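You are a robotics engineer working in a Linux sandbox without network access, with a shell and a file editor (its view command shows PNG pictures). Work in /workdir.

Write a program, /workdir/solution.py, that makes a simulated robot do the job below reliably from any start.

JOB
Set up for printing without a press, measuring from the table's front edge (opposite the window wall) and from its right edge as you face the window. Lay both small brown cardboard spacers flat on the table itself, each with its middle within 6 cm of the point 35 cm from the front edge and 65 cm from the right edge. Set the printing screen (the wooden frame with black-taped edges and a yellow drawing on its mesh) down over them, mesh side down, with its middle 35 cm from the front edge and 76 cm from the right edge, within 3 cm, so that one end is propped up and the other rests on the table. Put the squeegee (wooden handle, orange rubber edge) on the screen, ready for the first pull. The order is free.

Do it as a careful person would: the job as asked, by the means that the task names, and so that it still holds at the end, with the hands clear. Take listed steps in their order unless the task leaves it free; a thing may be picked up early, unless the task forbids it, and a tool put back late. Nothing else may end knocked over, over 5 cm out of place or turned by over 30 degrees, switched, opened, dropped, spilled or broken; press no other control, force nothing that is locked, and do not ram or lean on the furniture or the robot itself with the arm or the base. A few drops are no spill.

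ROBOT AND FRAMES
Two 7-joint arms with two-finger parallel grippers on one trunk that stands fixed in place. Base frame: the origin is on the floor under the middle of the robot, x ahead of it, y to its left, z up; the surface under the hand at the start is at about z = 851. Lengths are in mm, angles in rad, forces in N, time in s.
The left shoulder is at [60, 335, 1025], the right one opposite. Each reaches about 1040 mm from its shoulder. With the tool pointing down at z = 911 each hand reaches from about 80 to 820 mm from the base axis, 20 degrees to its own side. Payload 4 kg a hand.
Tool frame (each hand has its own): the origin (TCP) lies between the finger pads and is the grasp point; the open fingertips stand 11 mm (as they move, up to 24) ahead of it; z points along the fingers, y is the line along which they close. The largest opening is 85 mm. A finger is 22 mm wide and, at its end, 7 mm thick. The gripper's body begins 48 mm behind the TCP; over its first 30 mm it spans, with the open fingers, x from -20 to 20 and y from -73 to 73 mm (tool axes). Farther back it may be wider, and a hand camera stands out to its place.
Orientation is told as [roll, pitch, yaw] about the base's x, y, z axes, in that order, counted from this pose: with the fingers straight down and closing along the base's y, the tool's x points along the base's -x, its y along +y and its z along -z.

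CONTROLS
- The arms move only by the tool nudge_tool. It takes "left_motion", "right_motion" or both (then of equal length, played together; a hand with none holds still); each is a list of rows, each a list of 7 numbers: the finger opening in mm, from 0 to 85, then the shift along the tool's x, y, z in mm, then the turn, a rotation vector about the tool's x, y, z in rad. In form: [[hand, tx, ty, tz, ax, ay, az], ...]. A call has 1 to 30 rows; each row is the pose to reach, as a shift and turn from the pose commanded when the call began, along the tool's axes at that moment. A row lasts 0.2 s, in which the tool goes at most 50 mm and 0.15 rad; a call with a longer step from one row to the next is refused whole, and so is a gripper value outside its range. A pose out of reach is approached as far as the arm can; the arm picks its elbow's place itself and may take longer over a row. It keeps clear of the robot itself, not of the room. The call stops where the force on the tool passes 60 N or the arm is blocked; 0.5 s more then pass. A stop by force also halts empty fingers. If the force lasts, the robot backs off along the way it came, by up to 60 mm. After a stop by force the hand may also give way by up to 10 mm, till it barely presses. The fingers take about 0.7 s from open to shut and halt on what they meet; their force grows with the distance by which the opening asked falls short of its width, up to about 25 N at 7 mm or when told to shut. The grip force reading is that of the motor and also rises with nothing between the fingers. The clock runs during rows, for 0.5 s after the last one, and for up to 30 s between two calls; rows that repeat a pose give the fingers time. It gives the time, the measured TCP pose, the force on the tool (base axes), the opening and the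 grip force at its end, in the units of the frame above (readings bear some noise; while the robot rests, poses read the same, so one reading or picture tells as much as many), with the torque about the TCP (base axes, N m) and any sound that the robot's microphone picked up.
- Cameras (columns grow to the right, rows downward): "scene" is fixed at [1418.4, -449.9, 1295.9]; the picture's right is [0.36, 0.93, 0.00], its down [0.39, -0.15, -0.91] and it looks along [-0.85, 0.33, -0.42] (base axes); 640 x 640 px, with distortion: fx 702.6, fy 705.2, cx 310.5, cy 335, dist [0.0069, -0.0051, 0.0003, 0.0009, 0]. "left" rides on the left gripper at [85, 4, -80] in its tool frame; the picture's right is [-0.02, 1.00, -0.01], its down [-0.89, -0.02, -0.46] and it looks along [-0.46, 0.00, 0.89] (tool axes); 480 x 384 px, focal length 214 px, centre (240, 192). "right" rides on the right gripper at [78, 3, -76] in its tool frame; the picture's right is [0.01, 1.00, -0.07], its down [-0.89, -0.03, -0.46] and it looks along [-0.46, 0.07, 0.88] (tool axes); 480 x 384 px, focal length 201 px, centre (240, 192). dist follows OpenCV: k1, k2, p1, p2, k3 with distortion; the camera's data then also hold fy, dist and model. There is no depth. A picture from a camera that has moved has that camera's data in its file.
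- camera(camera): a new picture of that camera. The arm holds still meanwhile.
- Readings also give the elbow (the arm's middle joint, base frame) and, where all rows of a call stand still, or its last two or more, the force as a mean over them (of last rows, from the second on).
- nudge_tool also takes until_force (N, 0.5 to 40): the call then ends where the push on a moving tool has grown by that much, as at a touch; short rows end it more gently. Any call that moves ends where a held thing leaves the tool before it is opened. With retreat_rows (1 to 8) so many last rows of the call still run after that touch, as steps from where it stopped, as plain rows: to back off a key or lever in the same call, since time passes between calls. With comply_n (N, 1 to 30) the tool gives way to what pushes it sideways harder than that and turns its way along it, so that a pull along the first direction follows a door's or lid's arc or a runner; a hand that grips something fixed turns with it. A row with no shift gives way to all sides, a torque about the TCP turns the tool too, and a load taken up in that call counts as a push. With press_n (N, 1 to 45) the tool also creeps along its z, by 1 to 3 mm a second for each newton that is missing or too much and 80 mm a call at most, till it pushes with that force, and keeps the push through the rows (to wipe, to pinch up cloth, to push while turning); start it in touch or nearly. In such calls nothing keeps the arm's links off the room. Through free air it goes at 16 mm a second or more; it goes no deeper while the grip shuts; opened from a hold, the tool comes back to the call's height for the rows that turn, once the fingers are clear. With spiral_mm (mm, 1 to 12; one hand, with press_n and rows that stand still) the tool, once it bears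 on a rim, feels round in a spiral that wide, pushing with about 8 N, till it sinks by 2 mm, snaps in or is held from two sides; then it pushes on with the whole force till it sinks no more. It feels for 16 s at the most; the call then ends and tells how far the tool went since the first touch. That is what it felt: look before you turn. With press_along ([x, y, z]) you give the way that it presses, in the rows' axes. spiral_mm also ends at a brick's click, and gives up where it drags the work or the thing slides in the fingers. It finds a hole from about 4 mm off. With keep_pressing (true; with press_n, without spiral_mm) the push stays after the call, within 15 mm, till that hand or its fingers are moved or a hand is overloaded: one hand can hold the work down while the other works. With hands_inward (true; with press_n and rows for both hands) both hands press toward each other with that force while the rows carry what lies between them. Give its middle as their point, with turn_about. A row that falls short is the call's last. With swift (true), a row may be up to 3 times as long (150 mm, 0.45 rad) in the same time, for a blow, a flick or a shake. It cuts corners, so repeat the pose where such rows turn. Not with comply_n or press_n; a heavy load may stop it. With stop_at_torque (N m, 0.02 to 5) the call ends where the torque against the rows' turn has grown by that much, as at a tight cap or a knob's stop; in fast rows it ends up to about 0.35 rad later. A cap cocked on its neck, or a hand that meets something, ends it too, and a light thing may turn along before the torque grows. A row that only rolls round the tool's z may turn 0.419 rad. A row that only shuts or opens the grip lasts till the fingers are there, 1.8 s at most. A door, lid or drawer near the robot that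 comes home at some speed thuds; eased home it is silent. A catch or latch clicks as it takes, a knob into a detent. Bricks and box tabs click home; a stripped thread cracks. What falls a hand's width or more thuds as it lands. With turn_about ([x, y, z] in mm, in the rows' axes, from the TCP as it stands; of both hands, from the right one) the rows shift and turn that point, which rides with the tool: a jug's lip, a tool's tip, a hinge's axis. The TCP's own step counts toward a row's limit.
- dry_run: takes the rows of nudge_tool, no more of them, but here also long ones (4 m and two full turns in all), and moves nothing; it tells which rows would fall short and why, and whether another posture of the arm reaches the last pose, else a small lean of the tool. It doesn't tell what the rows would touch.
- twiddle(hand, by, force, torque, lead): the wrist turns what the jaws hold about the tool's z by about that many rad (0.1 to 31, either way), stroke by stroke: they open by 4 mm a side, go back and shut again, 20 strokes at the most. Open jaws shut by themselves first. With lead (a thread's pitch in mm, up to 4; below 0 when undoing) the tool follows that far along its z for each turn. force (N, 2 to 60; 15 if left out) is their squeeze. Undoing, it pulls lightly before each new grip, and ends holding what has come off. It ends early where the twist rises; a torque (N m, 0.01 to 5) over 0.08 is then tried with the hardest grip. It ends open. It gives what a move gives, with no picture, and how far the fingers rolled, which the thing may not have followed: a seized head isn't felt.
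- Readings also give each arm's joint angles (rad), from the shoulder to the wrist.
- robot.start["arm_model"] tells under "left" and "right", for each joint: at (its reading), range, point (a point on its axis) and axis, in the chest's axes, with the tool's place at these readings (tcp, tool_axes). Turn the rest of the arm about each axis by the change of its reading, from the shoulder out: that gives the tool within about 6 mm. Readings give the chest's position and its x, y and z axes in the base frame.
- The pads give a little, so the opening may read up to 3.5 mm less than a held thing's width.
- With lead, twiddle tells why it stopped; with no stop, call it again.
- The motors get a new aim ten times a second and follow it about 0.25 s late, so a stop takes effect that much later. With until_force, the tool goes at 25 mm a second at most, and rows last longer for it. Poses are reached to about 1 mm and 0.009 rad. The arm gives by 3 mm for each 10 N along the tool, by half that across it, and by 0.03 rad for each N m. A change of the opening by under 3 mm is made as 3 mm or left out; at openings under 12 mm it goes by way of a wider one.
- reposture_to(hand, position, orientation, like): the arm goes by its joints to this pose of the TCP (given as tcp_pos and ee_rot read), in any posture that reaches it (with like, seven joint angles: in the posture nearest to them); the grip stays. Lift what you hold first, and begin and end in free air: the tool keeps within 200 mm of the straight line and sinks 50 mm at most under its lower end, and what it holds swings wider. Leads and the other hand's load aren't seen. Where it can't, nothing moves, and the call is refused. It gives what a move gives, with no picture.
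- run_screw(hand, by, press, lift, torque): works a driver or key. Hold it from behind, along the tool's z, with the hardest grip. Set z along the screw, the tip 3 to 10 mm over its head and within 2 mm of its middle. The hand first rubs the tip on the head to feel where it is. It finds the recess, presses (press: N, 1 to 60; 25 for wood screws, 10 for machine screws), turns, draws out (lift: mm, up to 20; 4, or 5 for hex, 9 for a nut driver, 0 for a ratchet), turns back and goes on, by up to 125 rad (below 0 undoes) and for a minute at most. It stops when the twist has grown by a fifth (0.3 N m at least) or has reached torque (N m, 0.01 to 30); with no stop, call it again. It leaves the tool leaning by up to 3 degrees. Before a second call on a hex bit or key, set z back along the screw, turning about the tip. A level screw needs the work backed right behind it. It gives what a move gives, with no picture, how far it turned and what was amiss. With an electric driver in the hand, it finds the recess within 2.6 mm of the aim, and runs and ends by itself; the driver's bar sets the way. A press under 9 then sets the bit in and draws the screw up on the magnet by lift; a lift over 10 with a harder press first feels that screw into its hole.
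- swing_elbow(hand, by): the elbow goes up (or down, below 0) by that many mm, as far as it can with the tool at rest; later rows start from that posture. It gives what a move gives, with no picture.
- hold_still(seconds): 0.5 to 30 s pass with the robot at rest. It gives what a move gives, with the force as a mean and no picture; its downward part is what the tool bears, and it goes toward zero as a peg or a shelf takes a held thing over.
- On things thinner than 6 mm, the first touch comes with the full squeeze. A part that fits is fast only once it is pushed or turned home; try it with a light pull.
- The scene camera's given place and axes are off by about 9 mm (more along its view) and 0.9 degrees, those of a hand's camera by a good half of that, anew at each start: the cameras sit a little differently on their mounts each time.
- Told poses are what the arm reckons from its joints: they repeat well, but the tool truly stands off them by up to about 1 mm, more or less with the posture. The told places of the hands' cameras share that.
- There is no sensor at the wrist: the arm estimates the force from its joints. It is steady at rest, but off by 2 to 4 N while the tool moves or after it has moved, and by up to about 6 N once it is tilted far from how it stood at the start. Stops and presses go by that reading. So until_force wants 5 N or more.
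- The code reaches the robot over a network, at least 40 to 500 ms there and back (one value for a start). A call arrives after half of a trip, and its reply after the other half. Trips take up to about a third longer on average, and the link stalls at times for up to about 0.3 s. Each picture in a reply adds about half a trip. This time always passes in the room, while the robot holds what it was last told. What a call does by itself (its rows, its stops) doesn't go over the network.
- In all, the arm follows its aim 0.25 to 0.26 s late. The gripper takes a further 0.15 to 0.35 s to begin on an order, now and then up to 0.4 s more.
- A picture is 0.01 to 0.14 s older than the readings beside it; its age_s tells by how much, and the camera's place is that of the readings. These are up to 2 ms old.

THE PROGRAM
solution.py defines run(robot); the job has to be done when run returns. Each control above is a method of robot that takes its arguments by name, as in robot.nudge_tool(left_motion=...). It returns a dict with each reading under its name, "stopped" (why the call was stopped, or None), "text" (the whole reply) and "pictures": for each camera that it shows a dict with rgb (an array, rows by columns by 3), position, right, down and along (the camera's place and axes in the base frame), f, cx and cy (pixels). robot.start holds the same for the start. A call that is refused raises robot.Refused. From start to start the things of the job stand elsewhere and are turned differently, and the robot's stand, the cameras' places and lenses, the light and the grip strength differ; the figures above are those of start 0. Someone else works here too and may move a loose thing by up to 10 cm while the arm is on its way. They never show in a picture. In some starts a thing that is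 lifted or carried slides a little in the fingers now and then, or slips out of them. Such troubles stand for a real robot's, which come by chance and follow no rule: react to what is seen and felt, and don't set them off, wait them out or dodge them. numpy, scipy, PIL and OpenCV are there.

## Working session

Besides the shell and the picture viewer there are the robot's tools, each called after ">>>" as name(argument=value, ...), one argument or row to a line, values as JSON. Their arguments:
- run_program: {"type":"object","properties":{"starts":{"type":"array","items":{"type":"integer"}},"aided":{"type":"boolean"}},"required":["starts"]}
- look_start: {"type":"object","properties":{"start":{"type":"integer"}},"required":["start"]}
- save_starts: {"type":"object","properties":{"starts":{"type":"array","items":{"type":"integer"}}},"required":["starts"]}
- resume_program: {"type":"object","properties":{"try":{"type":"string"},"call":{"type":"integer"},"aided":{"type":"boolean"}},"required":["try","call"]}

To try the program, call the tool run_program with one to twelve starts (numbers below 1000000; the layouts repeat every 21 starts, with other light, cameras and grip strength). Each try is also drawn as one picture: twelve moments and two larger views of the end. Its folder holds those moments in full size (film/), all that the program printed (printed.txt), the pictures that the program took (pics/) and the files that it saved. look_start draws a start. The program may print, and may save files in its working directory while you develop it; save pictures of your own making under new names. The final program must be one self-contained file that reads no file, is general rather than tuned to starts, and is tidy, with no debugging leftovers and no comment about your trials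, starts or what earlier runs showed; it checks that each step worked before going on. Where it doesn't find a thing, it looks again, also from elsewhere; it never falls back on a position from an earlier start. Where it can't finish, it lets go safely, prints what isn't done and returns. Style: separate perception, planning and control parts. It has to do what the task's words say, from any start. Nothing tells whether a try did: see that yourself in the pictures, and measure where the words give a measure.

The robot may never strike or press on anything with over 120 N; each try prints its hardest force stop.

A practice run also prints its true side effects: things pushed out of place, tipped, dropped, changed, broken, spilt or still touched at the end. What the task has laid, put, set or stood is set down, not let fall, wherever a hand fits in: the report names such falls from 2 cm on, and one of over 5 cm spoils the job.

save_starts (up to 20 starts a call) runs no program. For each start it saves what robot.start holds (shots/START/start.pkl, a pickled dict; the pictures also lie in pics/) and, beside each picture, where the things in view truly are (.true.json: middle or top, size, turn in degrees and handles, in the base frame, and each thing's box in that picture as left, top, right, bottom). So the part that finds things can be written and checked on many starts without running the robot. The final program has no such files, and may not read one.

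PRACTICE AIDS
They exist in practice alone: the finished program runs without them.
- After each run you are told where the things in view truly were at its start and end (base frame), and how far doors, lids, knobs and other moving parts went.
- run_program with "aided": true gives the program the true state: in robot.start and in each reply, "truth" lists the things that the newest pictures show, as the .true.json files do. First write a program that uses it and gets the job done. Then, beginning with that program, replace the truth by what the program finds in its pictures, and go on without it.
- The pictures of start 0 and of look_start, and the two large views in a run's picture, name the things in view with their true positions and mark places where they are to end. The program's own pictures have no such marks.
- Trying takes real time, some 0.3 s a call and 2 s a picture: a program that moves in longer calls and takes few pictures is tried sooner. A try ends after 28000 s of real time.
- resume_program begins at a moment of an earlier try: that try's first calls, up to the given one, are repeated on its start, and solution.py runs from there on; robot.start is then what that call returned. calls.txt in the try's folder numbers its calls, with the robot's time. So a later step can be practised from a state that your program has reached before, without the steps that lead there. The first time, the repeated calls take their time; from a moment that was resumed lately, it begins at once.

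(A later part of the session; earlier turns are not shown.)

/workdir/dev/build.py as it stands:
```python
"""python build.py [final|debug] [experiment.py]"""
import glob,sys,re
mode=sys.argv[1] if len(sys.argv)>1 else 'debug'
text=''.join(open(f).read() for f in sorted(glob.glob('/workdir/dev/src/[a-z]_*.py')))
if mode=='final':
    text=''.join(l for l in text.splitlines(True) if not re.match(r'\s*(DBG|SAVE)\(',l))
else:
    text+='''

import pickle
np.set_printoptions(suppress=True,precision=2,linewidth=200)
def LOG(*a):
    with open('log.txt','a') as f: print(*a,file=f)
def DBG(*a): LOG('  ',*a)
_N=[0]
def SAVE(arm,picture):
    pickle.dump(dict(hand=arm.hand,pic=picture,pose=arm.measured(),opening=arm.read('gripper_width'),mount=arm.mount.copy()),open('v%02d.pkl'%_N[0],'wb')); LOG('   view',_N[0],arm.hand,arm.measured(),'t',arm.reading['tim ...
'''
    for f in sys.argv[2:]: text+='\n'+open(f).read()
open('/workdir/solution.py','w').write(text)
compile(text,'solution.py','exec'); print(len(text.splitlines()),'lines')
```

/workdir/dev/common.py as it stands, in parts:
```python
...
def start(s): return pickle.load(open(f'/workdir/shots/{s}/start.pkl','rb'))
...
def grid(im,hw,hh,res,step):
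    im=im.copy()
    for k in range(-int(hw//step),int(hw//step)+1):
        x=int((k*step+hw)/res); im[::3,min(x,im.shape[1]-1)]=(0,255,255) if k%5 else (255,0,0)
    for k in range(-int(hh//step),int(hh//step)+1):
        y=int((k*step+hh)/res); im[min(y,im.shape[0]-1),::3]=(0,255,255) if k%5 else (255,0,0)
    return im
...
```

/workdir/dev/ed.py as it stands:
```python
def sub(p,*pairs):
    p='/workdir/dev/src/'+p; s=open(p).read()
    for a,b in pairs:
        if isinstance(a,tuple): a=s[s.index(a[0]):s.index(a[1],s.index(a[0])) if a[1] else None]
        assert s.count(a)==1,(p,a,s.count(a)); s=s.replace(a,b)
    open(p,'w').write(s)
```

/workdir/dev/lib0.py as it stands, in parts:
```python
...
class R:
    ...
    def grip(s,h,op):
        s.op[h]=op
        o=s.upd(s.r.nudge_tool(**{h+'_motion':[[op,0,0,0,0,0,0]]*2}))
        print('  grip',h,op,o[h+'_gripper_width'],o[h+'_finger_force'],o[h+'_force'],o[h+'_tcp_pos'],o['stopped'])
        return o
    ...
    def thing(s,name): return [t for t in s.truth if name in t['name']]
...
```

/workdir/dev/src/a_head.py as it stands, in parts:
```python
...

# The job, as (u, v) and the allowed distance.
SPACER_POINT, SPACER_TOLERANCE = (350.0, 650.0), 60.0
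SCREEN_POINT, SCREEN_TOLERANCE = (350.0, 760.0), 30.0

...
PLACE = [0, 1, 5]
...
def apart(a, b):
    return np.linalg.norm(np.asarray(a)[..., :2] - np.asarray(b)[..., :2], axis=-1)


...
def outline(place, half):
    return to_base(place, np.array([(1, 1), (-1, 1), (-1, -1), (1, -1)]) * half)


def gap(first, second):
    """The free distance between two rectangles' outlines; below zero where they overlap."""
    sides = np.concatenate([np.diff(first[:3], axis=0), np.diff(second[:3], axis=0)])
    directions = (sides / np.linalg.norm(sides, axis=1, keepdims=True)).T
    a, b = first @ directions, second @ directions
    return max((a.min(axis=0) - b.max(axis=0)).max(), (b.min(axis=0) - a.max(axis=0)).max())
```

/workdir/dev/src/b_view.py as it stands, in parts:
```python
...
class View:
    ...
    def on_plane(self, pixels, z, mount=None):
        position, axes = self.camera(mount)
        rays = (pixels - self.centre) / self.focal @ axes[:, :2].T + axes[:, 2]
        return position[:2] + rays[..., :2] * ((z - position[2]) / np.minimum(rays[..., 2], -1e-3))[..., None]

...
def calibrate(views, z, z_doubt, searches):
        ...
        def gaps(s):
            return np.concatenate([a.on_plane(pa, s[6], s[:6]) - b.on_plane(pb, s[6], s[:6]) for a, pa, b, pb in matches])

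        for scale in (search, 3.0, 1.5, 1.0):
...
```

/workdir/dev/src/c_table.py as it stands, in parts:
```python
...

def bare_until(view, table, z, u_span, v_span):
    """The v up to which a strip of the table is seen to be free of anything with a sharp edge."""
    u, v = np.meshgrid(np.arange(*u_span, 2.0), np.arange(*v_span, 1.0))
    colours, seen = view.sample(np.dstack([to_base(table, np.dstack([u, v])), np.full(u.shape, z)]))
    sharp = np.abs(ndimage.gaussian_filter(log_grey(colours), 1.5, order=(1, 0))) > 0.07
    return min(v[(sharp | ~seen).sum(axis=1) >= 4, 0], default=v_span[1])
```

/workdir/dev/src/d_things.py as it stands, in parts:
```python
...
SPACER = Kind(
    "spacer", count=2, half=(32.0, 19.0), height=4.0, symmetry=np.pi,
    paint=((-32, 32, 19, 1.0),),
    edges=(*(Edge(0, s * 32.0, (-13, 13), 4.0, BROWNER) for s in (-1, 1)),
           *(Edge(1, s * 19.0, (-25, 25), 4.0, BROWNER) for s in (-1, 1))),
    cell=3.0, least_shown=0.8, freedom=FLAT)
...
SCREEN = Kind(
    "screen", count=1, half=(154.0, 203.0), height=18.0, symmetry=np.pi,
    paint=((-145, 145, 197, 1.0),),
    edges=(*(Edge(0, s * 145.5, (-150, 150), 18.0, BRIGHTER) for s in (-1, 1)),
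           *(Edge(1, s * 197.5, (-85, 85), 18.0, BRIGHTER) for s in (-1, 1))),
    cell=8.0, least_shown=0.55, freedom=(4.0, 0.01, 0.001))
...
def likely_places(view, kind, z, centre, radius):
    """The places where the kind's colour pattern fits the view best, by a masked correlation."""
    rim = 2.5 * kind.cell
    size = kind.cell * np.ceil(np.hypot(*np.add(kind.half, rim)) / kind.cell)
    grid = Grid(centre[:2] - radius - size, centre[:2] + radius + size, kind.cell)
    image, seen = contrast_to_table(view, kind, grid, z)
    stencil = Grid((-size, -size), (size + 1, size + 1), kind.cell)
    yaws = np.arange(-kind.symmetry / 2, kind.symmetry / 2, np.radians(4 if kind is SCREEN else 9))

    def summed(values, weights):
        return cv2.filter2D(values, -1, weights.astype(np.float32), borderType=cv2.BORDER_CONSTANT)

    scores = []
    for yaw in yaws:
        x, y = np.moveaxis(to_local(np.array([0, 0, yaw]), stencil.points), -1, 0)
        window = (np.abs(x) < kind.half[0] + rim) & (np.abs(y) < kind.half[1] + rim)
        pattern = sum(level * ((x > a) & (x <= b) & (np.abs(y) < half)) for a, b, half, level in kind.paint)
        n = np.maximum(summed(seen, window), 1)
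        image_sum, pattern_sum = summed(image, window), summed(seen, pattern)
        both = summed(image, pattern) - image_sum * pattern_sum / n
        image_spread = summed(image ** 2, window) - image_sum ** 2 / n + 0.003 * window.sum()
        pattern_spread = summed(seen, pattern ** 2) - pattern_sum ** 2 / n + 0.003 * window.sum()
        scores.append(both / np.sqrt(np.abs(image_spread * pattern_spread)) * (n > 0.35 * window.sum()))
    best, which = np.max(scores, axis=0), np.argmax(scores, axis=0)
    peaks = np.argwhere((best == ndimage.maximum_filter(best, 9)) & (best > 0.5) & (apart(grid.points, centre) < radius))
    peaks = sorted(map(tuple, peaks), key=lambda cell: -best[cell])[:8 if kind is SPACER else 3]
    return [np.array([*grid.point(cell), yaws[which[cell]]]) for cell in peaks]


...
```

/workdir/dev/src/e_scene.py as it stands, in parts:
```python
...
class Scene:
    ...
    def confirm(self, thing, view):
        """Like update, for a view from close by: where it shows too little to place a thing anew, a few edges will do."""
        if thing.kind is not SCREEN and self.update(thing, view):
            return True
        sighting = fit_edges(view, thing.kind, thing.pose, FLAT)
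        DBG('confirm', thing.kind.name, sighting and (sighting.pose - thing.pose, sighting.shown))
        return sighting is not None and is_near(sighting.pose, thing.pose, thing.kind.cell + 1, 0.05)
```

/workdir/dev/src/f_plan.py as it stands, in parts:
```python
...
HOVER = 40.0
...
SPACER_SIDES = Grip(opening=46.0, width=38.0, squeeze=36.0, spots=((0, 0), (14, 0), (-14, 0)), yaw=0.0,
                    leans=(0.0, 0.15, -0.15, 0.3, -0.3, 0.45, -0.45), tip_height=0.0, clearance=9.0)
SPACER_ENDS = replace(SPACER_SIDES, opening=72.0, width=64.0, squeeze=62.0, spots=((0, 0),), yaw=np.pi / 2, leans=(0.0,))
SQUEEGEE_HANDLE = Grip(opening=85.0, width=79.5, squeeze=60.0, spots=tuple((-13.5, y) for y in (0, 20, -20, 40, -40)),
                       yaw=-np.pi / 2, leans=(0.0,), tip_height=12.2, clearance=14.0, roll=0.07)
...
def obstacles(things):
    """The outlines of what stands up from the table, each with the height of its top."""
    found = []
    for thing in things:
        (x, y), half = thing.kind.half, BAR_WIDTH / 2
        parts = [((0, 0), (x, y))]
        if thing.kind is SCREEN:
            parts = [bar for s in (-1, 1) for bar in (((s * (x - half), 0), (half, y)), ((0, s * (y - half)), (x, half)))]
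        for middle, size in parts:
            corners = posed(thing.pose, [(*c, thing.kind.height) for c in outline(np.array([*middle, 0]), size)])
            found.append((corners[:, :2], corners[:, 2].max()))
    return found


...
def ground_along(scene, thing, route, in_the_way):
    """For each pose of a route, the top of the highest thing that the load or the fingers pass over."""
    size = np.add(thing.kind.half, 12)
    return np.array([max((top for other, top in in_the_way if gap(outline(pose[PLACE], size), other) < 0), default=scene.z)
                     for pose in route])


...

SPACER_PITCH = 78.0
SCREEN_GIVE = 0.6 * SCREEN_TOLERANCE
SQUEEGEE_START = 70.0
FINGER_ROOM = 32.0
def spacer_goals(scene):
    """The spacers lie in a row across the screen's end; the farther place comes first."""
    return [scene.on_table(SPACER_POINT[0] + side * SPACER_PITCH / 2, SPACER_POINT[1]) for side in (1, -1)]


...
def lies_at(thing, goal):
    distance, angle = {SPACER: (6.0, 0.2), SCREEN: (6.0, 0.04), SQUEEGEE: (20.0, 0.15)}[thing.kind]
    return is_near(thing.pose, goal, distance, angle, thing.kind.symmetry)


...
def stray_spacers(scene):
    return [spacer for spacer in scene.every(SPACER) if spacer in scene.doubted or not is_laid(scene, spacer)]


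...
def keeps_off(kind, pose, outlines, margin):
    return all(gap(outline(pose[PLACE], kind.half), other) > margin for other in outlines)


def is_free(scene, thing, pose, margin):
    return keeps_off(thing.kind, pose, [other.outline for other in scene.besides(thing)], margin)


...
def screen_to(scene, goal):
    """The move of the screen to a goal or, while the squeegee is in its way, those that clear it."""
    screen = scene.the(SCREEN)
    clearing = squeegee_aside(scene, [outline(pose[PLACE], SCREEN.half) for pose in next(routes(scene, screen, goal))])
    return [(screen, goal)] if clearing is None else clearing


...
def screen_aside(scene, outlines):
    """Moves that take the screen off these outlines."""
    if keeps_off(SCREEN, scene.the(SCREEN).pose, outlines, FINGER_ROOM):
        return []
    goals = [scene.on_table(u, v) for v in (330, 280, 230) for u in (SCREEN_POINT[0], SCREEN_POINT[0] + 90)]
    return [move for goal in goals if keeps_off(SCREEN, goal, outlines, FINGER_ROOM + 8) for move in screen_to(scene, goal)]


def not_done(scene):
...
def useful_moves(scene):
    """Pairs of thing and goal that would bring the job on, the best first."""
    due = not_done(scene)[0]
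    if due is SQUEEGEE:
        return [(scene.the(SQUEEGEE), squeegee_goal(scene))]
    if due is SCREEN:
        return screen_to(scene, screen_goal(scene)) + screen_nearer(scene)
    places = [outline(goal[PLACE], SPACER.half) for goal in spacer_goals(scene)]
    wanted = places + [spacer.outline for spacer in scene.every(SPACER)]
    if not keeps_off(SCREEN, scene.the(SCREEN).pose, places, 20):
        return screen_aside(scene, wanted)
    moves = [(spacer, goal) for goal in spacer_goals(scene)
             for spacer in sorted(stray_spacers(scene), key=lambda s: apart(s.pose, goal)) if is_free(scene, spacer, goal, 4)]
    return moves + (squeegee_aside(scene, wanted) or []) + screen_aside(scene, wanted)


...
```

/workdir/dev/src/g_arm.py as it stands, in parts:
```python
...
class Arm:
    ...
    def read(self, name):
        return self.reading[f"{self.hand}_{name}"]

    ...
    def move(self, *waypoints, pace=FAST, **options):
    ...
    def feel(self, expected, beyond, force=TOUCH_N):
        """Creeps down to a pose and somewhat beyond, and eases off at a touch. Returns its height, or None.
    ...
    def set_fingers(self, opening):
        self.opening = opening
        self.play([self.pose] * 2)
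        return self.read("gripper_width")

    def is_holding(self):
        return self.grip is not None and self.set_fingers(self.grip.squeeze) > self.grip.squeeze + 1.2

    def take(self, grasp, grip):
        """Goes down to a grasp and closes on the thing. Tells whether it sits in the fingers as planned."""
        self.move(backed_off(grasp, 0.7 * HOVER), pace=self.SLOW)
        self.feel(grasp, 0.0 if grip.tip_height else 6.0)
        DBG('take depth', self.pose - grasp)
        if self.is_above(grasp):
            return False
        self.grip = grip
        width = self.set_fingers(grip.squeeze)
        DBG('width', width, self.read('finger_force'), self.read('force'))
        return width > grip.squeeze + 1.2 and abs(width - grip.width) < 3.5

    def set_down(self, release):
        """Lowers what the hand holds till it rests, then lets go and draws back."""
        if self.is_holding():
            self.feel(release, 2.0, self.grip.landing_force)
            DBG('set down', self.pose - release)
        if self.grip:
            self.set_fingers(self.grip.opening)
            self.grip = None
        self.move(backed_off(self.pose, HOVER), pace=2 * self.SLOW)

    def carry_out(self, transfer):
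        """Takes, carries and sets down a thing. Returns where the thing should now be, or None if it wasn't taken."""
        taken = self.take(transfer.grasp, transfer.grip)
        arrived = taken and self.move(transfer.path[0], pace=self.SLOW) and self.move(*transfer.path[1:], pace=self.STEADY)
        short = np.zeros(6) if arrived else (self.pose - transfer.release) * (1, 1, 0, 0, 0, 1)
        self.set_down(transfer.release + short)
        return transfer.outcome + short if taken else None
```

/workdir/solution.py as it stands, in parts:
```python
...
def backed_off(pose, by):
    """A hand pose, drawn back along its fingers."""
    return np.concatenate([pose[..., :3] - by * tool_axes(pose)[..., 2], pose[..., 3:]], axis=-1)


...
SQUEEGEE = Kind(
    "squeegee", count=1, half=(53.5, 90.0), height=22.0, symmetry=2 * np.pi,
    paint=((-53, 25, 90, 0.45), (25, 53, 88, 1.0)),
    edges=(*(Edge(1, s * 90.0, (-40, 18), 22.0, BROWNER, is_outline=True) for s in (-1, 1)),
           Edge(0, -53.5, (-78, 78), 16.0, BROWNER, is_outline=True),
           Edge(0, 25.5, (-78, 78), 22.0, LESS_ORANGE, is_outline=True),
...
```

```bash
cd /workdir/dev && cat src/h_job.py
```

```text
# ---------------------------------------------------------------- control: the job

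class Job:
    """Looks, plans and acts in turns until the scene shows the job as done."""

    MOST_STEPS = 40
    SAFE_HEIGHT = 105.0
    PARTS = {SPACER: "laying the spacers", SCREEN: "propping the screen on them", SQUEEGEE: "putting the squeegee on it"}

    def __init__(self, robot):
        self.arms = {hand: Arm(robot, hand) for hand in SIDE}
        self.table_z = TABLE_Z_GUESS
        self.scene = None
        self.failed_grasps = []
        self.unstirred = None
        self.flat_layings = 0
        self.undone = list(self.PARTS)

    @property
    def hand_poses(self):
        return {hand: arm.pose for hand, arm in self.arms.items()}

    def go(self, hand, pose, opening=WIDE_OPEN):
        """Brings one hand to a pose, with the other out of its way. Tells whether it got there."""
        arm, safe_z = self.arms[hand], self.table_z + self.SAFE_HEIGHT
        self.arms["left" if hand == "right" else "right"].park(safe_z)
        arm.opening = opening
        if arm.travel(pose, safe_z):
            return True
        arm.park(safe_z)
        return arm.travel(pose, safe_z)

    def look_from(self, hand, pose):
        self.go(hand, pose)
        return self.arms[hand].look()

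    def looks_at(self, target, kind, count):
        for hand, pose in viewpoints(target, kind, self.hand_poses)[:count]:
            yield self.look_from(hand, pose)

    def looks_around(self):
        for kind, (u, v) in itertools.product((SCREEN, SQUEEGEE), SEARCH_POINTS):
            yield from self.looks_at(self.scene.on_table(u, v), kind, 1)

    def touch_table(self, views, z):
        """The table's height as both hands feel it at bare spots, or None if they don't agree."""
        room, heights = bare_room(views, z), []
        for hand in ("right", "left"):
            pose = touch_pose(hand, room, z)
            self.go(hand, raised(pose, HOVER), TOUCH_OPENING)
            heights.append(self.arms[hand].feel(pose, 10.0))
            self.arms[hand].move(raised(pose, HOVER))
        DBG('touch', z, [h and h - tip_length(TOUCH_OPENING) for h in heights])
        return None if None in heights or np.ptp(heights) > 3.0 else np.mean(heights) - tip_length(TOUCH_OPENING)

    def measure_table(self, views):
        """Corrects the cameras and finds the table's height and edges. Returns an empty Scene, or None."""
        heights = [calibrate(views[hand], TABLE_Z_GUESS, 7.0, (14, 4)) for hand in SIDE]
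        both = views["left"] + views["right"]
        z = None if None in heights else self.touch_table(both, np.mean(heights))
        if z is None or None in [calibrate(views[hand], z, 0.1, (3,)) for hand in SIDE]:
            return None
        self.table_z = z
        table = find_table(both, z)
        DBG('table', table, z)
        return None if table is None else Scene(table, z)

    def survey(self):
        """Finds the table and the things on it."""
        views = {hand: [arm.look()] for hand, arm in self.arms.items()}
        self.stand_clear()
        for shift in SURVEY_SHIFTS:
            for hand, poses in SURVEY.items():
                views[hand] += [self.look_from(hand, pose + lying([*shift, 0], TABLE_Z_GUESS)) for pose in poses]
            self.scene = self.measure_table(views)
            if self.scene:
                break
        else:
            raise Unfinished("the table's height and edges can't be made out")
        fresh, further = views["left"] + views["right"], self.looks_around()
        while missing := self.scene.take_stock(fresh):
            fresh = list(itertools.islice(further, 1))
            if not fresh:
                raise Unfinished(f"a {missing[0].name} can't be found")
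        DBG('stock', [(t.kind.name, t.pose, round(t.shown, 2)) for t in self.scene.things])

    def check_room_for_screen(self):
        """Sees how far the table is bare toward the screen's low end."""
        (u, v), (half_u, half_v) = SCREEN_POINT, SCREEN.half
        strip = (u - half_u, u + half_u), (v + half_v - SCREEN_TOLERANCE - 10, v + half_v + 10)
        for view in self.looks_at(self.scene.on_table(u, v + half_v), SCREEN, 1):
            self.scene.bare_until = bare_until(view, self.scene.table, self.scene.z, *strip)
        DBG('bare until', self.scene.bare_until)

    def find_again(self, thing):
        views = itertools.chain(self.looks_at(thing.pose, thing.kind, 3), self.looks_around())
        if not any(self.scene.update(thing, view) for view in views):
            raise Unfinished(f"the {thing.kind.name} can't be found again")

    def finds_screen_propped(self):
        """Whether the last look, or else one from another side, shows the screen propped."""
        screen = self.scene.the(SCREEN)
        return is_propped(self.scene) or any(self.scene.update(screen, view) and is_propped(self.scene)
                                             for view in self.looks_at(screen.pose, SCREEN, 4))

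    def review(self, thing):
        """Looks at a thing that was handled, at its neighbours and at the spacers that have been laid.

        A screen that lies flat puts the spacers in doubt.
        """
        scene = self.scene
        self.find_again(thing)
        for other in scene.besides(thing):
            laid = other.kind is SPACER and is_laid(scene, other)
            if (laid or gap(thing.outline, other.outline) < FINGER_ROOM) and not scene.is_hidden(other):
                self.find_again(other)
        if thing.kind is SCREEN and lies_at(thing, screen_goal(scene)):
            self.flat_layings = 0 if self.finds_screen_propped() else self.flat_layings + 1
            if self.flat_layings == 1:
                scene.doubted.update(scene.every(SPACER))

    def attempt(self, planned):
        """Hovers over a thing and, if a last look shows it where it was expected, moves it and sees how it lies.

        An unclear last look holds it up only until a look from above has shown that the thing hasn't stirred.
        """
        thing, arm = planned.thing, self.arms[planned.hand]
        expected, outcome = thing.pose, None
        DBG('PLAN', thing.kind.name, planned.hand, 'grasp', planned.grasp, 'release', planned.release, 'lift', round(planned.path[0][2] - planned.grasp[2], 1), 'to', self.scene.coordinates(planned.outcome))
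        hovering = self.go(planned.hand, backed_off(planned.grasp, HOVER), planned.grip.opening)
        if hovering and (self.scene.confirm(thing, arm.look()) or thing is self.unstirred):
            transfer = adjusted(self.scene, planned)
            if transfer is None:
                return
            outcome = arm.carry_out(transfer)
        if outcome is None:
            self.failed_grasps.append(planned.grasp)
        else:
            thing.pose = outcome
        self.review(thing)
        self.unstirred = thing if is_near(thing.pose, expected, 4, 0.1, thing.kind.symmetry) else None

    def work(self):
        self.survey()
        self.find_again(self.scene.the(SCREEN))
        self.check_room_for_screen()
        for step in itertools.count():
            self.undone = not_done(self.scene)
            if not self.undone:
                break
            if step == self.MOST_STEPS:
                raise Unfinished("the things don't end up where they are put")
            self.attempt(next_transfer(self.scene, self.hand_poses, self.failed_grasps))
        if self.flat_layings:
            self.undone = [SCREEN]
            raise Unfinished("the screen seems to lie flat")

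    def stand_clear(self):
        """Sets down whatever is held and takes both hands away."""
        for arm in self.arms.values():
            with contextlib.suppress(arm.robot.Refused):
                if arm.grip:
                    arm.set_down(raised(arm.pose, self.table_z + tip_length(arm.grip.width) - arm.pose[2]))
                arm.park(self.table_z + self.SAFE_HEIGHT)


def run(robot):
    job = Job(robot)
    try:
        job.work()
        print("Done: the screen is propped on both spacers, with the squeegee on it.")
    except (Unfinished, robot.Refused) as trouble:
        print(f"Stopped: {trouble}. Not done: {', '.join(Job.PARTS[kind] for kind in job.undone)}.")
    finally:
        job.stand_clear()
```

```bash
cd /workdir && ls | head -40; ls -d */ | head; D=$(ls -d */*017* 2>/dev/null | head -3); echo $D; cat dev/rep.py; cat dev/ed.py; python -c "import pyflakes" ; python -c "import pycodestyle"; python --version
```

```text
dev
pics
runs
shots
solution.py
start0
dev/
pics/
runs/
shots/
start0/
runs/017_start121 runs/017_start122 runs/017_start123
"""digest of a batch's logs"""
import sys,glob,re
for d in sorted(glob.glob(f'/workdir/runs/{sys.argv[1]}_start*'),key=lambda d:int(d.split('start')[1])):
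    L=open(d+'/log.txt').read().splitlines()+open(d+'/printed.txt').read().splitlines()
    print('==',d[14:],'views',sum(l.startswith('   view') for l in L),'plans',' '.join(l.split()[1][:2]+l.split()[2][0].upper() for l in L if 'PLAN' in l),'|',L[-1][:90])
    for i,l in enumerate(L):
        if re.match(r'\s+(miss|reposture|NOTE)',l) or 'Traceback' in l: print('  ',re.sub(r'stopped in row (\d+) \(\w+ hand\): (.{28}).*?\[',r'r\1 \2 [',re.sub(' +',' ',l))[:200])
        if 'bare until' in l and not 930<float(l.split()[-1])<950: print(l)
        if 'update screen' in l: print('    ',L[i-1].strip(),l.split('by')[0].strip()[14:],l[-10:]) if len(sys.argv)>2 else None
        if l.startswith('   view') and i+1<len(L) and L[i+1].startswith('   view') and int(l.split()[1])>13: print('   NOTHING in',l[:80])
        if 'set down' in l:
            dz=float(l.replace('[',' ').split()[4])
            if dz>3: print('   early',l)
        if 'take depth' in l:
            dz=float(l.replace('[',' ').split()[4])
            if abs(dz)>1.5: print('   depth',l)
        if 'update' in l:
            by=[float(x) for x in l.split('by [')[1].split(']')[0].split()]
            if max(abs(by[0]),abs(by[1]))>4: print('   moved',l[:110])
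def sub(p,*pairs):
    p='/workdir/dev/src/'+p; s=open(p).read()
    for a,b in pairs:
        if isinstance(a,tuple): a=s[s.index(a[0]):s.index(a[1],s.index(a[0])) if a[1] else None]
        assert s.count(a)==1,(p,a,s.count(a)); s=s.replace(a,b)
    open(p,'w').write(s)
Python 3.13.15Traceback (most recent call last):
  File "<string>", line 1, in <module>
    import pyflakes
ModuleNotFoundError: No module named 'pyflakes'
Traceback (most recent call last):
  File "<string>", line 1, in <module>
    import pycodestyle
ModuleNotFoundError: No module named 'pycodestyle'
```

```bash
cd /workdir && ls runs/017_start121 | head -60 | tr '\n' ' '; echo; sed -n 60,80p runs/017_start121/calls.txt | cut -c1-220; grep -il "left the tool\|leaves\|slip" runs/017_*/*.txt; grep -h -o "stopped in row.*" runs/017_*/log.txt | cut -c1-90 | sed 's/[0-9]\+/N/g' | sort | uniq -c | sort -rn | head
```

```text
calls.txt film film.png log.txt pics printed.txt solution.py v00.pkl v01.pkl v02.pkl v03.pkl v04.pkl v05.pkl v06.pkl v07.pkl v08.pkl v09.pkl v10.pkl v11.pkl v12.pkl v13.pkl v14.pkl v15.pkl v16.pkl v17.pkl v18.pkl v19.pkl v20.pkl v21.pkl v22.pkl v23.pkl v24.pkl v25.pkl v26.pkl v27.pkl v28.pkl v29.pkl v30.pkl 
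60 167.0 s camera
61 170.5 s nudge_tool
62 170.6 s camera
63 172.2 s nudge_tool
64 175.8 s nudge_tool
65 176.8 s nudge_tool
66 178.4 s nudge_tool
67 179.6 s nudge_tool
68 182.4 s nudge_tool
69 183.3 s nudge_tool
70 185.1 s nudge_tool
71 186.3 s nudge_tool
72 187.7 s nudge_tool
73 189.8 s nudge_tool
74 189.9 s camera
75 192.2 s nudge_tool
76 192.2 s camera
77 196.7 s nudge_tool
78 199.8 s nudge_tool
79 199.9 s camera
80 201.3 s nudge_tool
runs/017_start121/log.txt
runs/017_start125/log.txt
runs/017_start130/log.txt
      2 stopped in row N (left hand): the held thing left the tool; the comman [-N.N, -N.N, N.N] [
      1 stopped in row N (right hand): the held thing left the tool; the comma [N.N, N.N, -N.N] []
      1 stopped in row N (right hand): the held thing left the tool; the comma [N.N, -N.N, -N.N] [
      1 stopped in row N (right hand): the held thing left the tool; the comma [-N.N, N.N, -N.N] [
      1 stopped in row N (right hand): the held thing left the tool; the comma [-N.N, -N.N, -N.N] 
      1 stopped in row N (right hand): the force on the tool changed by as much as was asked; the 
      1 stopped in row N (right hand): the force on the tool changed by as much as was asked; the
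      1 stopped in row N (left hand): the held thing left the tool; the comman [-N.N, N.N, -N.N] [
      1 stopped in row N (left hand): the held thing left the tool; the comman [-N.N, -N.N, -N.N] 
      1 stopped in row N (left hand): the held thing left the tool; the comma [N.N, N.N, N.N] [] 
```

```bash
cd /workdir/dev && cp -r src src_bak_017 && python - <<'E'
from ed import sub
sub('f_plan.py',("SCREEN: (6.0, 0.04)","SCREEN: (5.0, 0.04)"))
sub('g_arm.py',
 ("return self.grip is not None and self.set_fingers(self.grip.squeeze) > self.grip.squeeze + 1.2",
  "return self.grip is not None and self.read(\"gripper_width\") > self.grip.squeeze + 1.2"),
 ("return width > grip.squeeze + 1.2 and abs(width - grip.width) < 3.5","return self.is_holding() and abs(width - grip.width) < 3.5"),
 (("    def set_down(self, release):",None),'''    def set_down(self, release):
        """Lowers what the hand holds till it rests, lets go and draws back. Tells whether it was held till then."""
        self.set_fingers(self.opening)
        if self.is_holding():
            self.feel(release, 2.0, self.grip.landing_force)
            DBG('set down', self.pose - release)
        held = self.is_holding()
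        if self.grip:
            self.set_fingers(self.grip.opening)
            self.grip = None
        self.move(backed_off(self.pose, HOVER), pace=2 * self.SLOW)
        return held

    def carry_out(self, transfer):
        """Takes, carries and sets down a thing. Returns where the thing should now be, or None if it wasn't taken."""
        taken = self.take(transfer.grasp, transfer.grip)
        lifted = taken and self.move(transfer.path[0], pace=self.SLOW)
        arrived = lifted and self.move(*transfer.path[1:], pace=self.STEADY)
        short = np.zeros(6) if arrived else (self.pose - transfer.release) * (1, 1, 0, 0, 0, 1)
        held = self.set_down(transfer.release + short)
        if taken and not held:
            print(f"The {transfer.thing.kind.name} slipped out of the fingers.")
        return transfer.outcome + short if taken else None
'''))
E
python build.py final && awk 'length>120{print FILENAME": "FNR": "length}' ../solution.py
cat > lint.py <<'E'
import ast,re,sys
t=open('/workdir/solution.py').read(); tree=ast.parse(t)
names=set()
for n in ast.walk(tree):
    if isinstance(n,(ast.FunctionDef,ast.ClassDef)): names.add(n.name)
    if isinstance(n,ast.Name) and isinstance(n.ctx,ast.Store): names.add(n.id)
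    if isinstance(n,ast.Attribute) and isinstance(n.ctx,ast.Store): names.add(n.attr)
    if isinstance(n,ast.alias): names.add(n.asname or n.name)
loads={n.id for n in ast.walk(tree) if isinstance(n,ast.Name) and isinstance(n.ctx,ast.Load)}|{n.attr for n in ast.walk(tree) if isinstance(n,ast.Attribute) and isinstance(n.ctx,ast.Load)}
print('unused',sorted(names-loads))
for f in ast.walk(tree):
    if isinstance(f,ast.FunctionDef):
        st={n.id for n in ast.walk(f) if isinstance(n,ast.Name) and isinstance(n.ctx,ast.Store)}|{a.arg for a in f.args.args}
        ld={n.id for n in ast.walk(f) if isinstance(n,ast.Name) and isinstance(n.ctx,ast.Load)}
        if st-ld-{'_'}: print('local unused',f.name,st-ld)
print('triple blanks',[t[:m.start()].count('\n')+1 for m in re.finditer(r'\n\n\n\n',t)])
print('trailing',[i+1 for i,l in enumerate(t.splitlines()) if l!=l.rstrip()])
print('long',[(i+1,len(l)) for i,l in enumerate(t.splitlines()) if len(l)>120])
L=t.splitlines()
for i,l in enumerate(L):
    if re.match(r'(def |class |@|# ---)',l) and not L[i-1].startswith('@') and not (L[i-1]=='' and (L[i-2]=='' or L[i-2].startswith('# ---'))): print('spacing',i+1,l)
print('words',re.findall(r'(?i)\b(?:DBG|SAVE|debug|trial|tried|todo|pickle|open\(|truth|start \d+|runs?)\b',t))
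E
python lint.py
```

```text
1313 lines
../solution.py: 254: 122
../solution.py: 475: 121
../solution.py: 649: 122
../solution.py: 761: 121
../solution.py: 795: 122
../solution.py: 847: 123
../solution.py: 977: 124
../solution.py: 1000: 126
../solution.py: 1151: 121
unused ['SPACER_TOLERANCE', '_', '__init__', 'run']
triple blanks [350, 576]
trailing []
long [(254, 122), (475, 121), (649, 122), (761, 121), (795, 122), (847, 123), (977, 124), (1000, 126), (1151, 121)]
spacing 361 # ---------------------------------------------------------------- perception: the things
words ['run', 'Runs', 'run']
```

```bash
cd /workdir/dev && python - <<'E'
from ed import sub
sub('a_head.py',('''# The job, as (u, v) and the allowed distance.
SPACER_POINT, SPACER_TOLERANCE = (350.0, 650.0), 60.0
''','''# The job, as (u, v) and the allowed distance.
SPACER_POINT, SPACER_TOLERANCE = (350.0, 650.0), 60.0
'''))
sub('f_plan.py',("SPACER_PITCH = 78.0\n","SPACER_SPREAD = 0.65 * SPACER_TOLERANCE\n"),
 ("side * SPACER_PITCH / 2","side * SPACER_SPREAD"),
 ("SPACER_ENDS = replace(SPACER_SIDES, opening=72.0, width=64.0, squeeze=62.0, spots=((0, 0),), yaw=np.pi / 2, leans=(0.0,))",
  "SPACER_ENDS = replace(SPACER_SIDES, opening=72.0, width=64.0, squeeze=62.0, spots=((0, 0),), yaw=np.pi / 2,\n                      leans=(0.0,))"),
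 ("            parts = [bar for s in (-1, 1) for bar in (((s * (x - half), 0), (half, y)), ((0, s * (y - half)), (x, half)))]\n",
  "            parts = [((s * (x - half), 0), (half, y)) for s in (-1, 1)]\n            parts += [((0, s * (y - half)), (x, half)) for s in (-1, 1)]\n"),
 ('''    size = np.add(thing.kind.half, 12)
    return np.array([max((top for other, top in in_the_way if gap(outline(pose[PLACE], size), other) < 0), default=scene.z)
                     for pose in route])
''','''    swept = [outline(pose[PLACE], np.add(thing.kind.half, 12)) for pose in route]
    return np.array([max((top for other, top in in_the_way if gap(own, other) < 0), default=scene.z) for own in swept])
'''),
 ('''    return [move for goal in goals if keeps_off(SCREEN, goal, outlines, FINGER_ROOM + 8) for move in screen_to(scene, goal)]
''','''    return [move for goal in goals if keeps_off(SCREEN, goal, outlines, FINGER_ROOM + 8)
            for move in screen_to(scene, goal)]
'''),
 ('''             for spacer in sorted(stray_spacers(scene), key=lambda s: apart(s.pose, goal)) if is_free(scene, spacer, goal, 4)]
''','''             for spacer in sorted(stray_spacers(scene), key=lambda s: apart(s.pose, goal))
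             if is_free(scene, spacer, goal, 4)]
'''))
sub('b_view.py',('''            return np.concatenate([a.on_plane(pa, s[6], s[:6]) - b.on_plane(pb, s[6], s[:6]) for a, pa, b, pb in matches])
''','''            return np.vstack([a.on_plane(pa, s[6], s[:6]) - b.on_plane(pb, s[6], s[:6]) for a, pa, b, pb in matches])
'''))
sub('c_table.py',("\n\n\n\ndef bare_until","\n\n\ndef bare_until"))
sub('d_things.py',('''    peaks = np.argwhere((best == ndimage.maximum_filter(best, 9)) & (best > 0.5) & (apart(grid.points, centre) < radius))
    peaks = sorted(map(tuple, peaks), key=lambda cell: -best[cell])[:8 if kind is SPACER else 3]
''','''    is_peak = (best == ndimage.maximum_filter(best, 9)) & (best > 0.5) & (apart(grid.points, centre) < radius)
    peaks = sorted(map(tuple, np.argwhere(is_peak)), key=lambda cell: -best[cell])[:8 if kind is SPACER else 3]
'''),("\n# ---------------------------------------------------------------- perception: the things","\n\n# ---------------------------------------------------------------- perception: the things"))
sub('e_scene.py',('"""Like update, for a view from close by: where it shows too little to place a thing anew, a few edges will do."""',
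 '"""Like update, for a close view: where it shows too little to place a thing anew, a few edges will do."""'))
sub('g_arm.py',('''        """Goes down to a grasp and closes''','''        """Goes down to a grasp and closes'''))
import re
for f in ('d_things.py','e_scene.py'):
    p='src/'+f; s=open(p).read(); s='\n\n'+s.strip('\n')+'\n'; open(p,'w').write(s)
E
python build.py final && python lint.py && sed -n 1150,1156p ../solution.py
```

```text
1315 lines
unused ['_', '__init__', 'run']
triple blanks []
trailing []
long [(1153, 121)]
words ['run', 'Runs', 'run']

    MOST_STEPS = 40
    SAFE_HEIGHT = 105.0
    PARTS = {SPACER: "laying the spacers", SCREEN: "propping the screen on them", SQUEEGEE: "putting the squeegee on it"}

    def __init__(self, robot):
        self.arms = {hand: Arm(robot, hand) for hand in SIDE}
```

```bash
cd /workdir/dev && python - <<'E'
from ed import sub
sub('h_job.py',('''    PARTS = {SPACER: "laying the spacers", SCREEN: "propping the screen on them", SQUEEGEE: "putting the squeegee on it"}
''','''    PARTS = {SPACER: "laying the spacers", SCREEN: "propping the screen on the spacers",
             SQUEEGEE: "putting the squeegee on the screen"}
'''))
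E
python build.py final && python lint.py; cd .. && python -c "
import importlib.util,sys
s=importlib.util.spec_from_file_location('solution','solution.py'); m=importlib.util.module_from_spec(s); sys.modules['solution']=m; s.loader.exec_module(m); print('ok', m.SPACER_SPREAD)"; rm -rf __pycache__
```

```text
1316 lines
unused ['_', '__init__', 'run']
triple blanks []
trailing []
long []
words ['run', 'Runs', 'run']
ok 39.0
```

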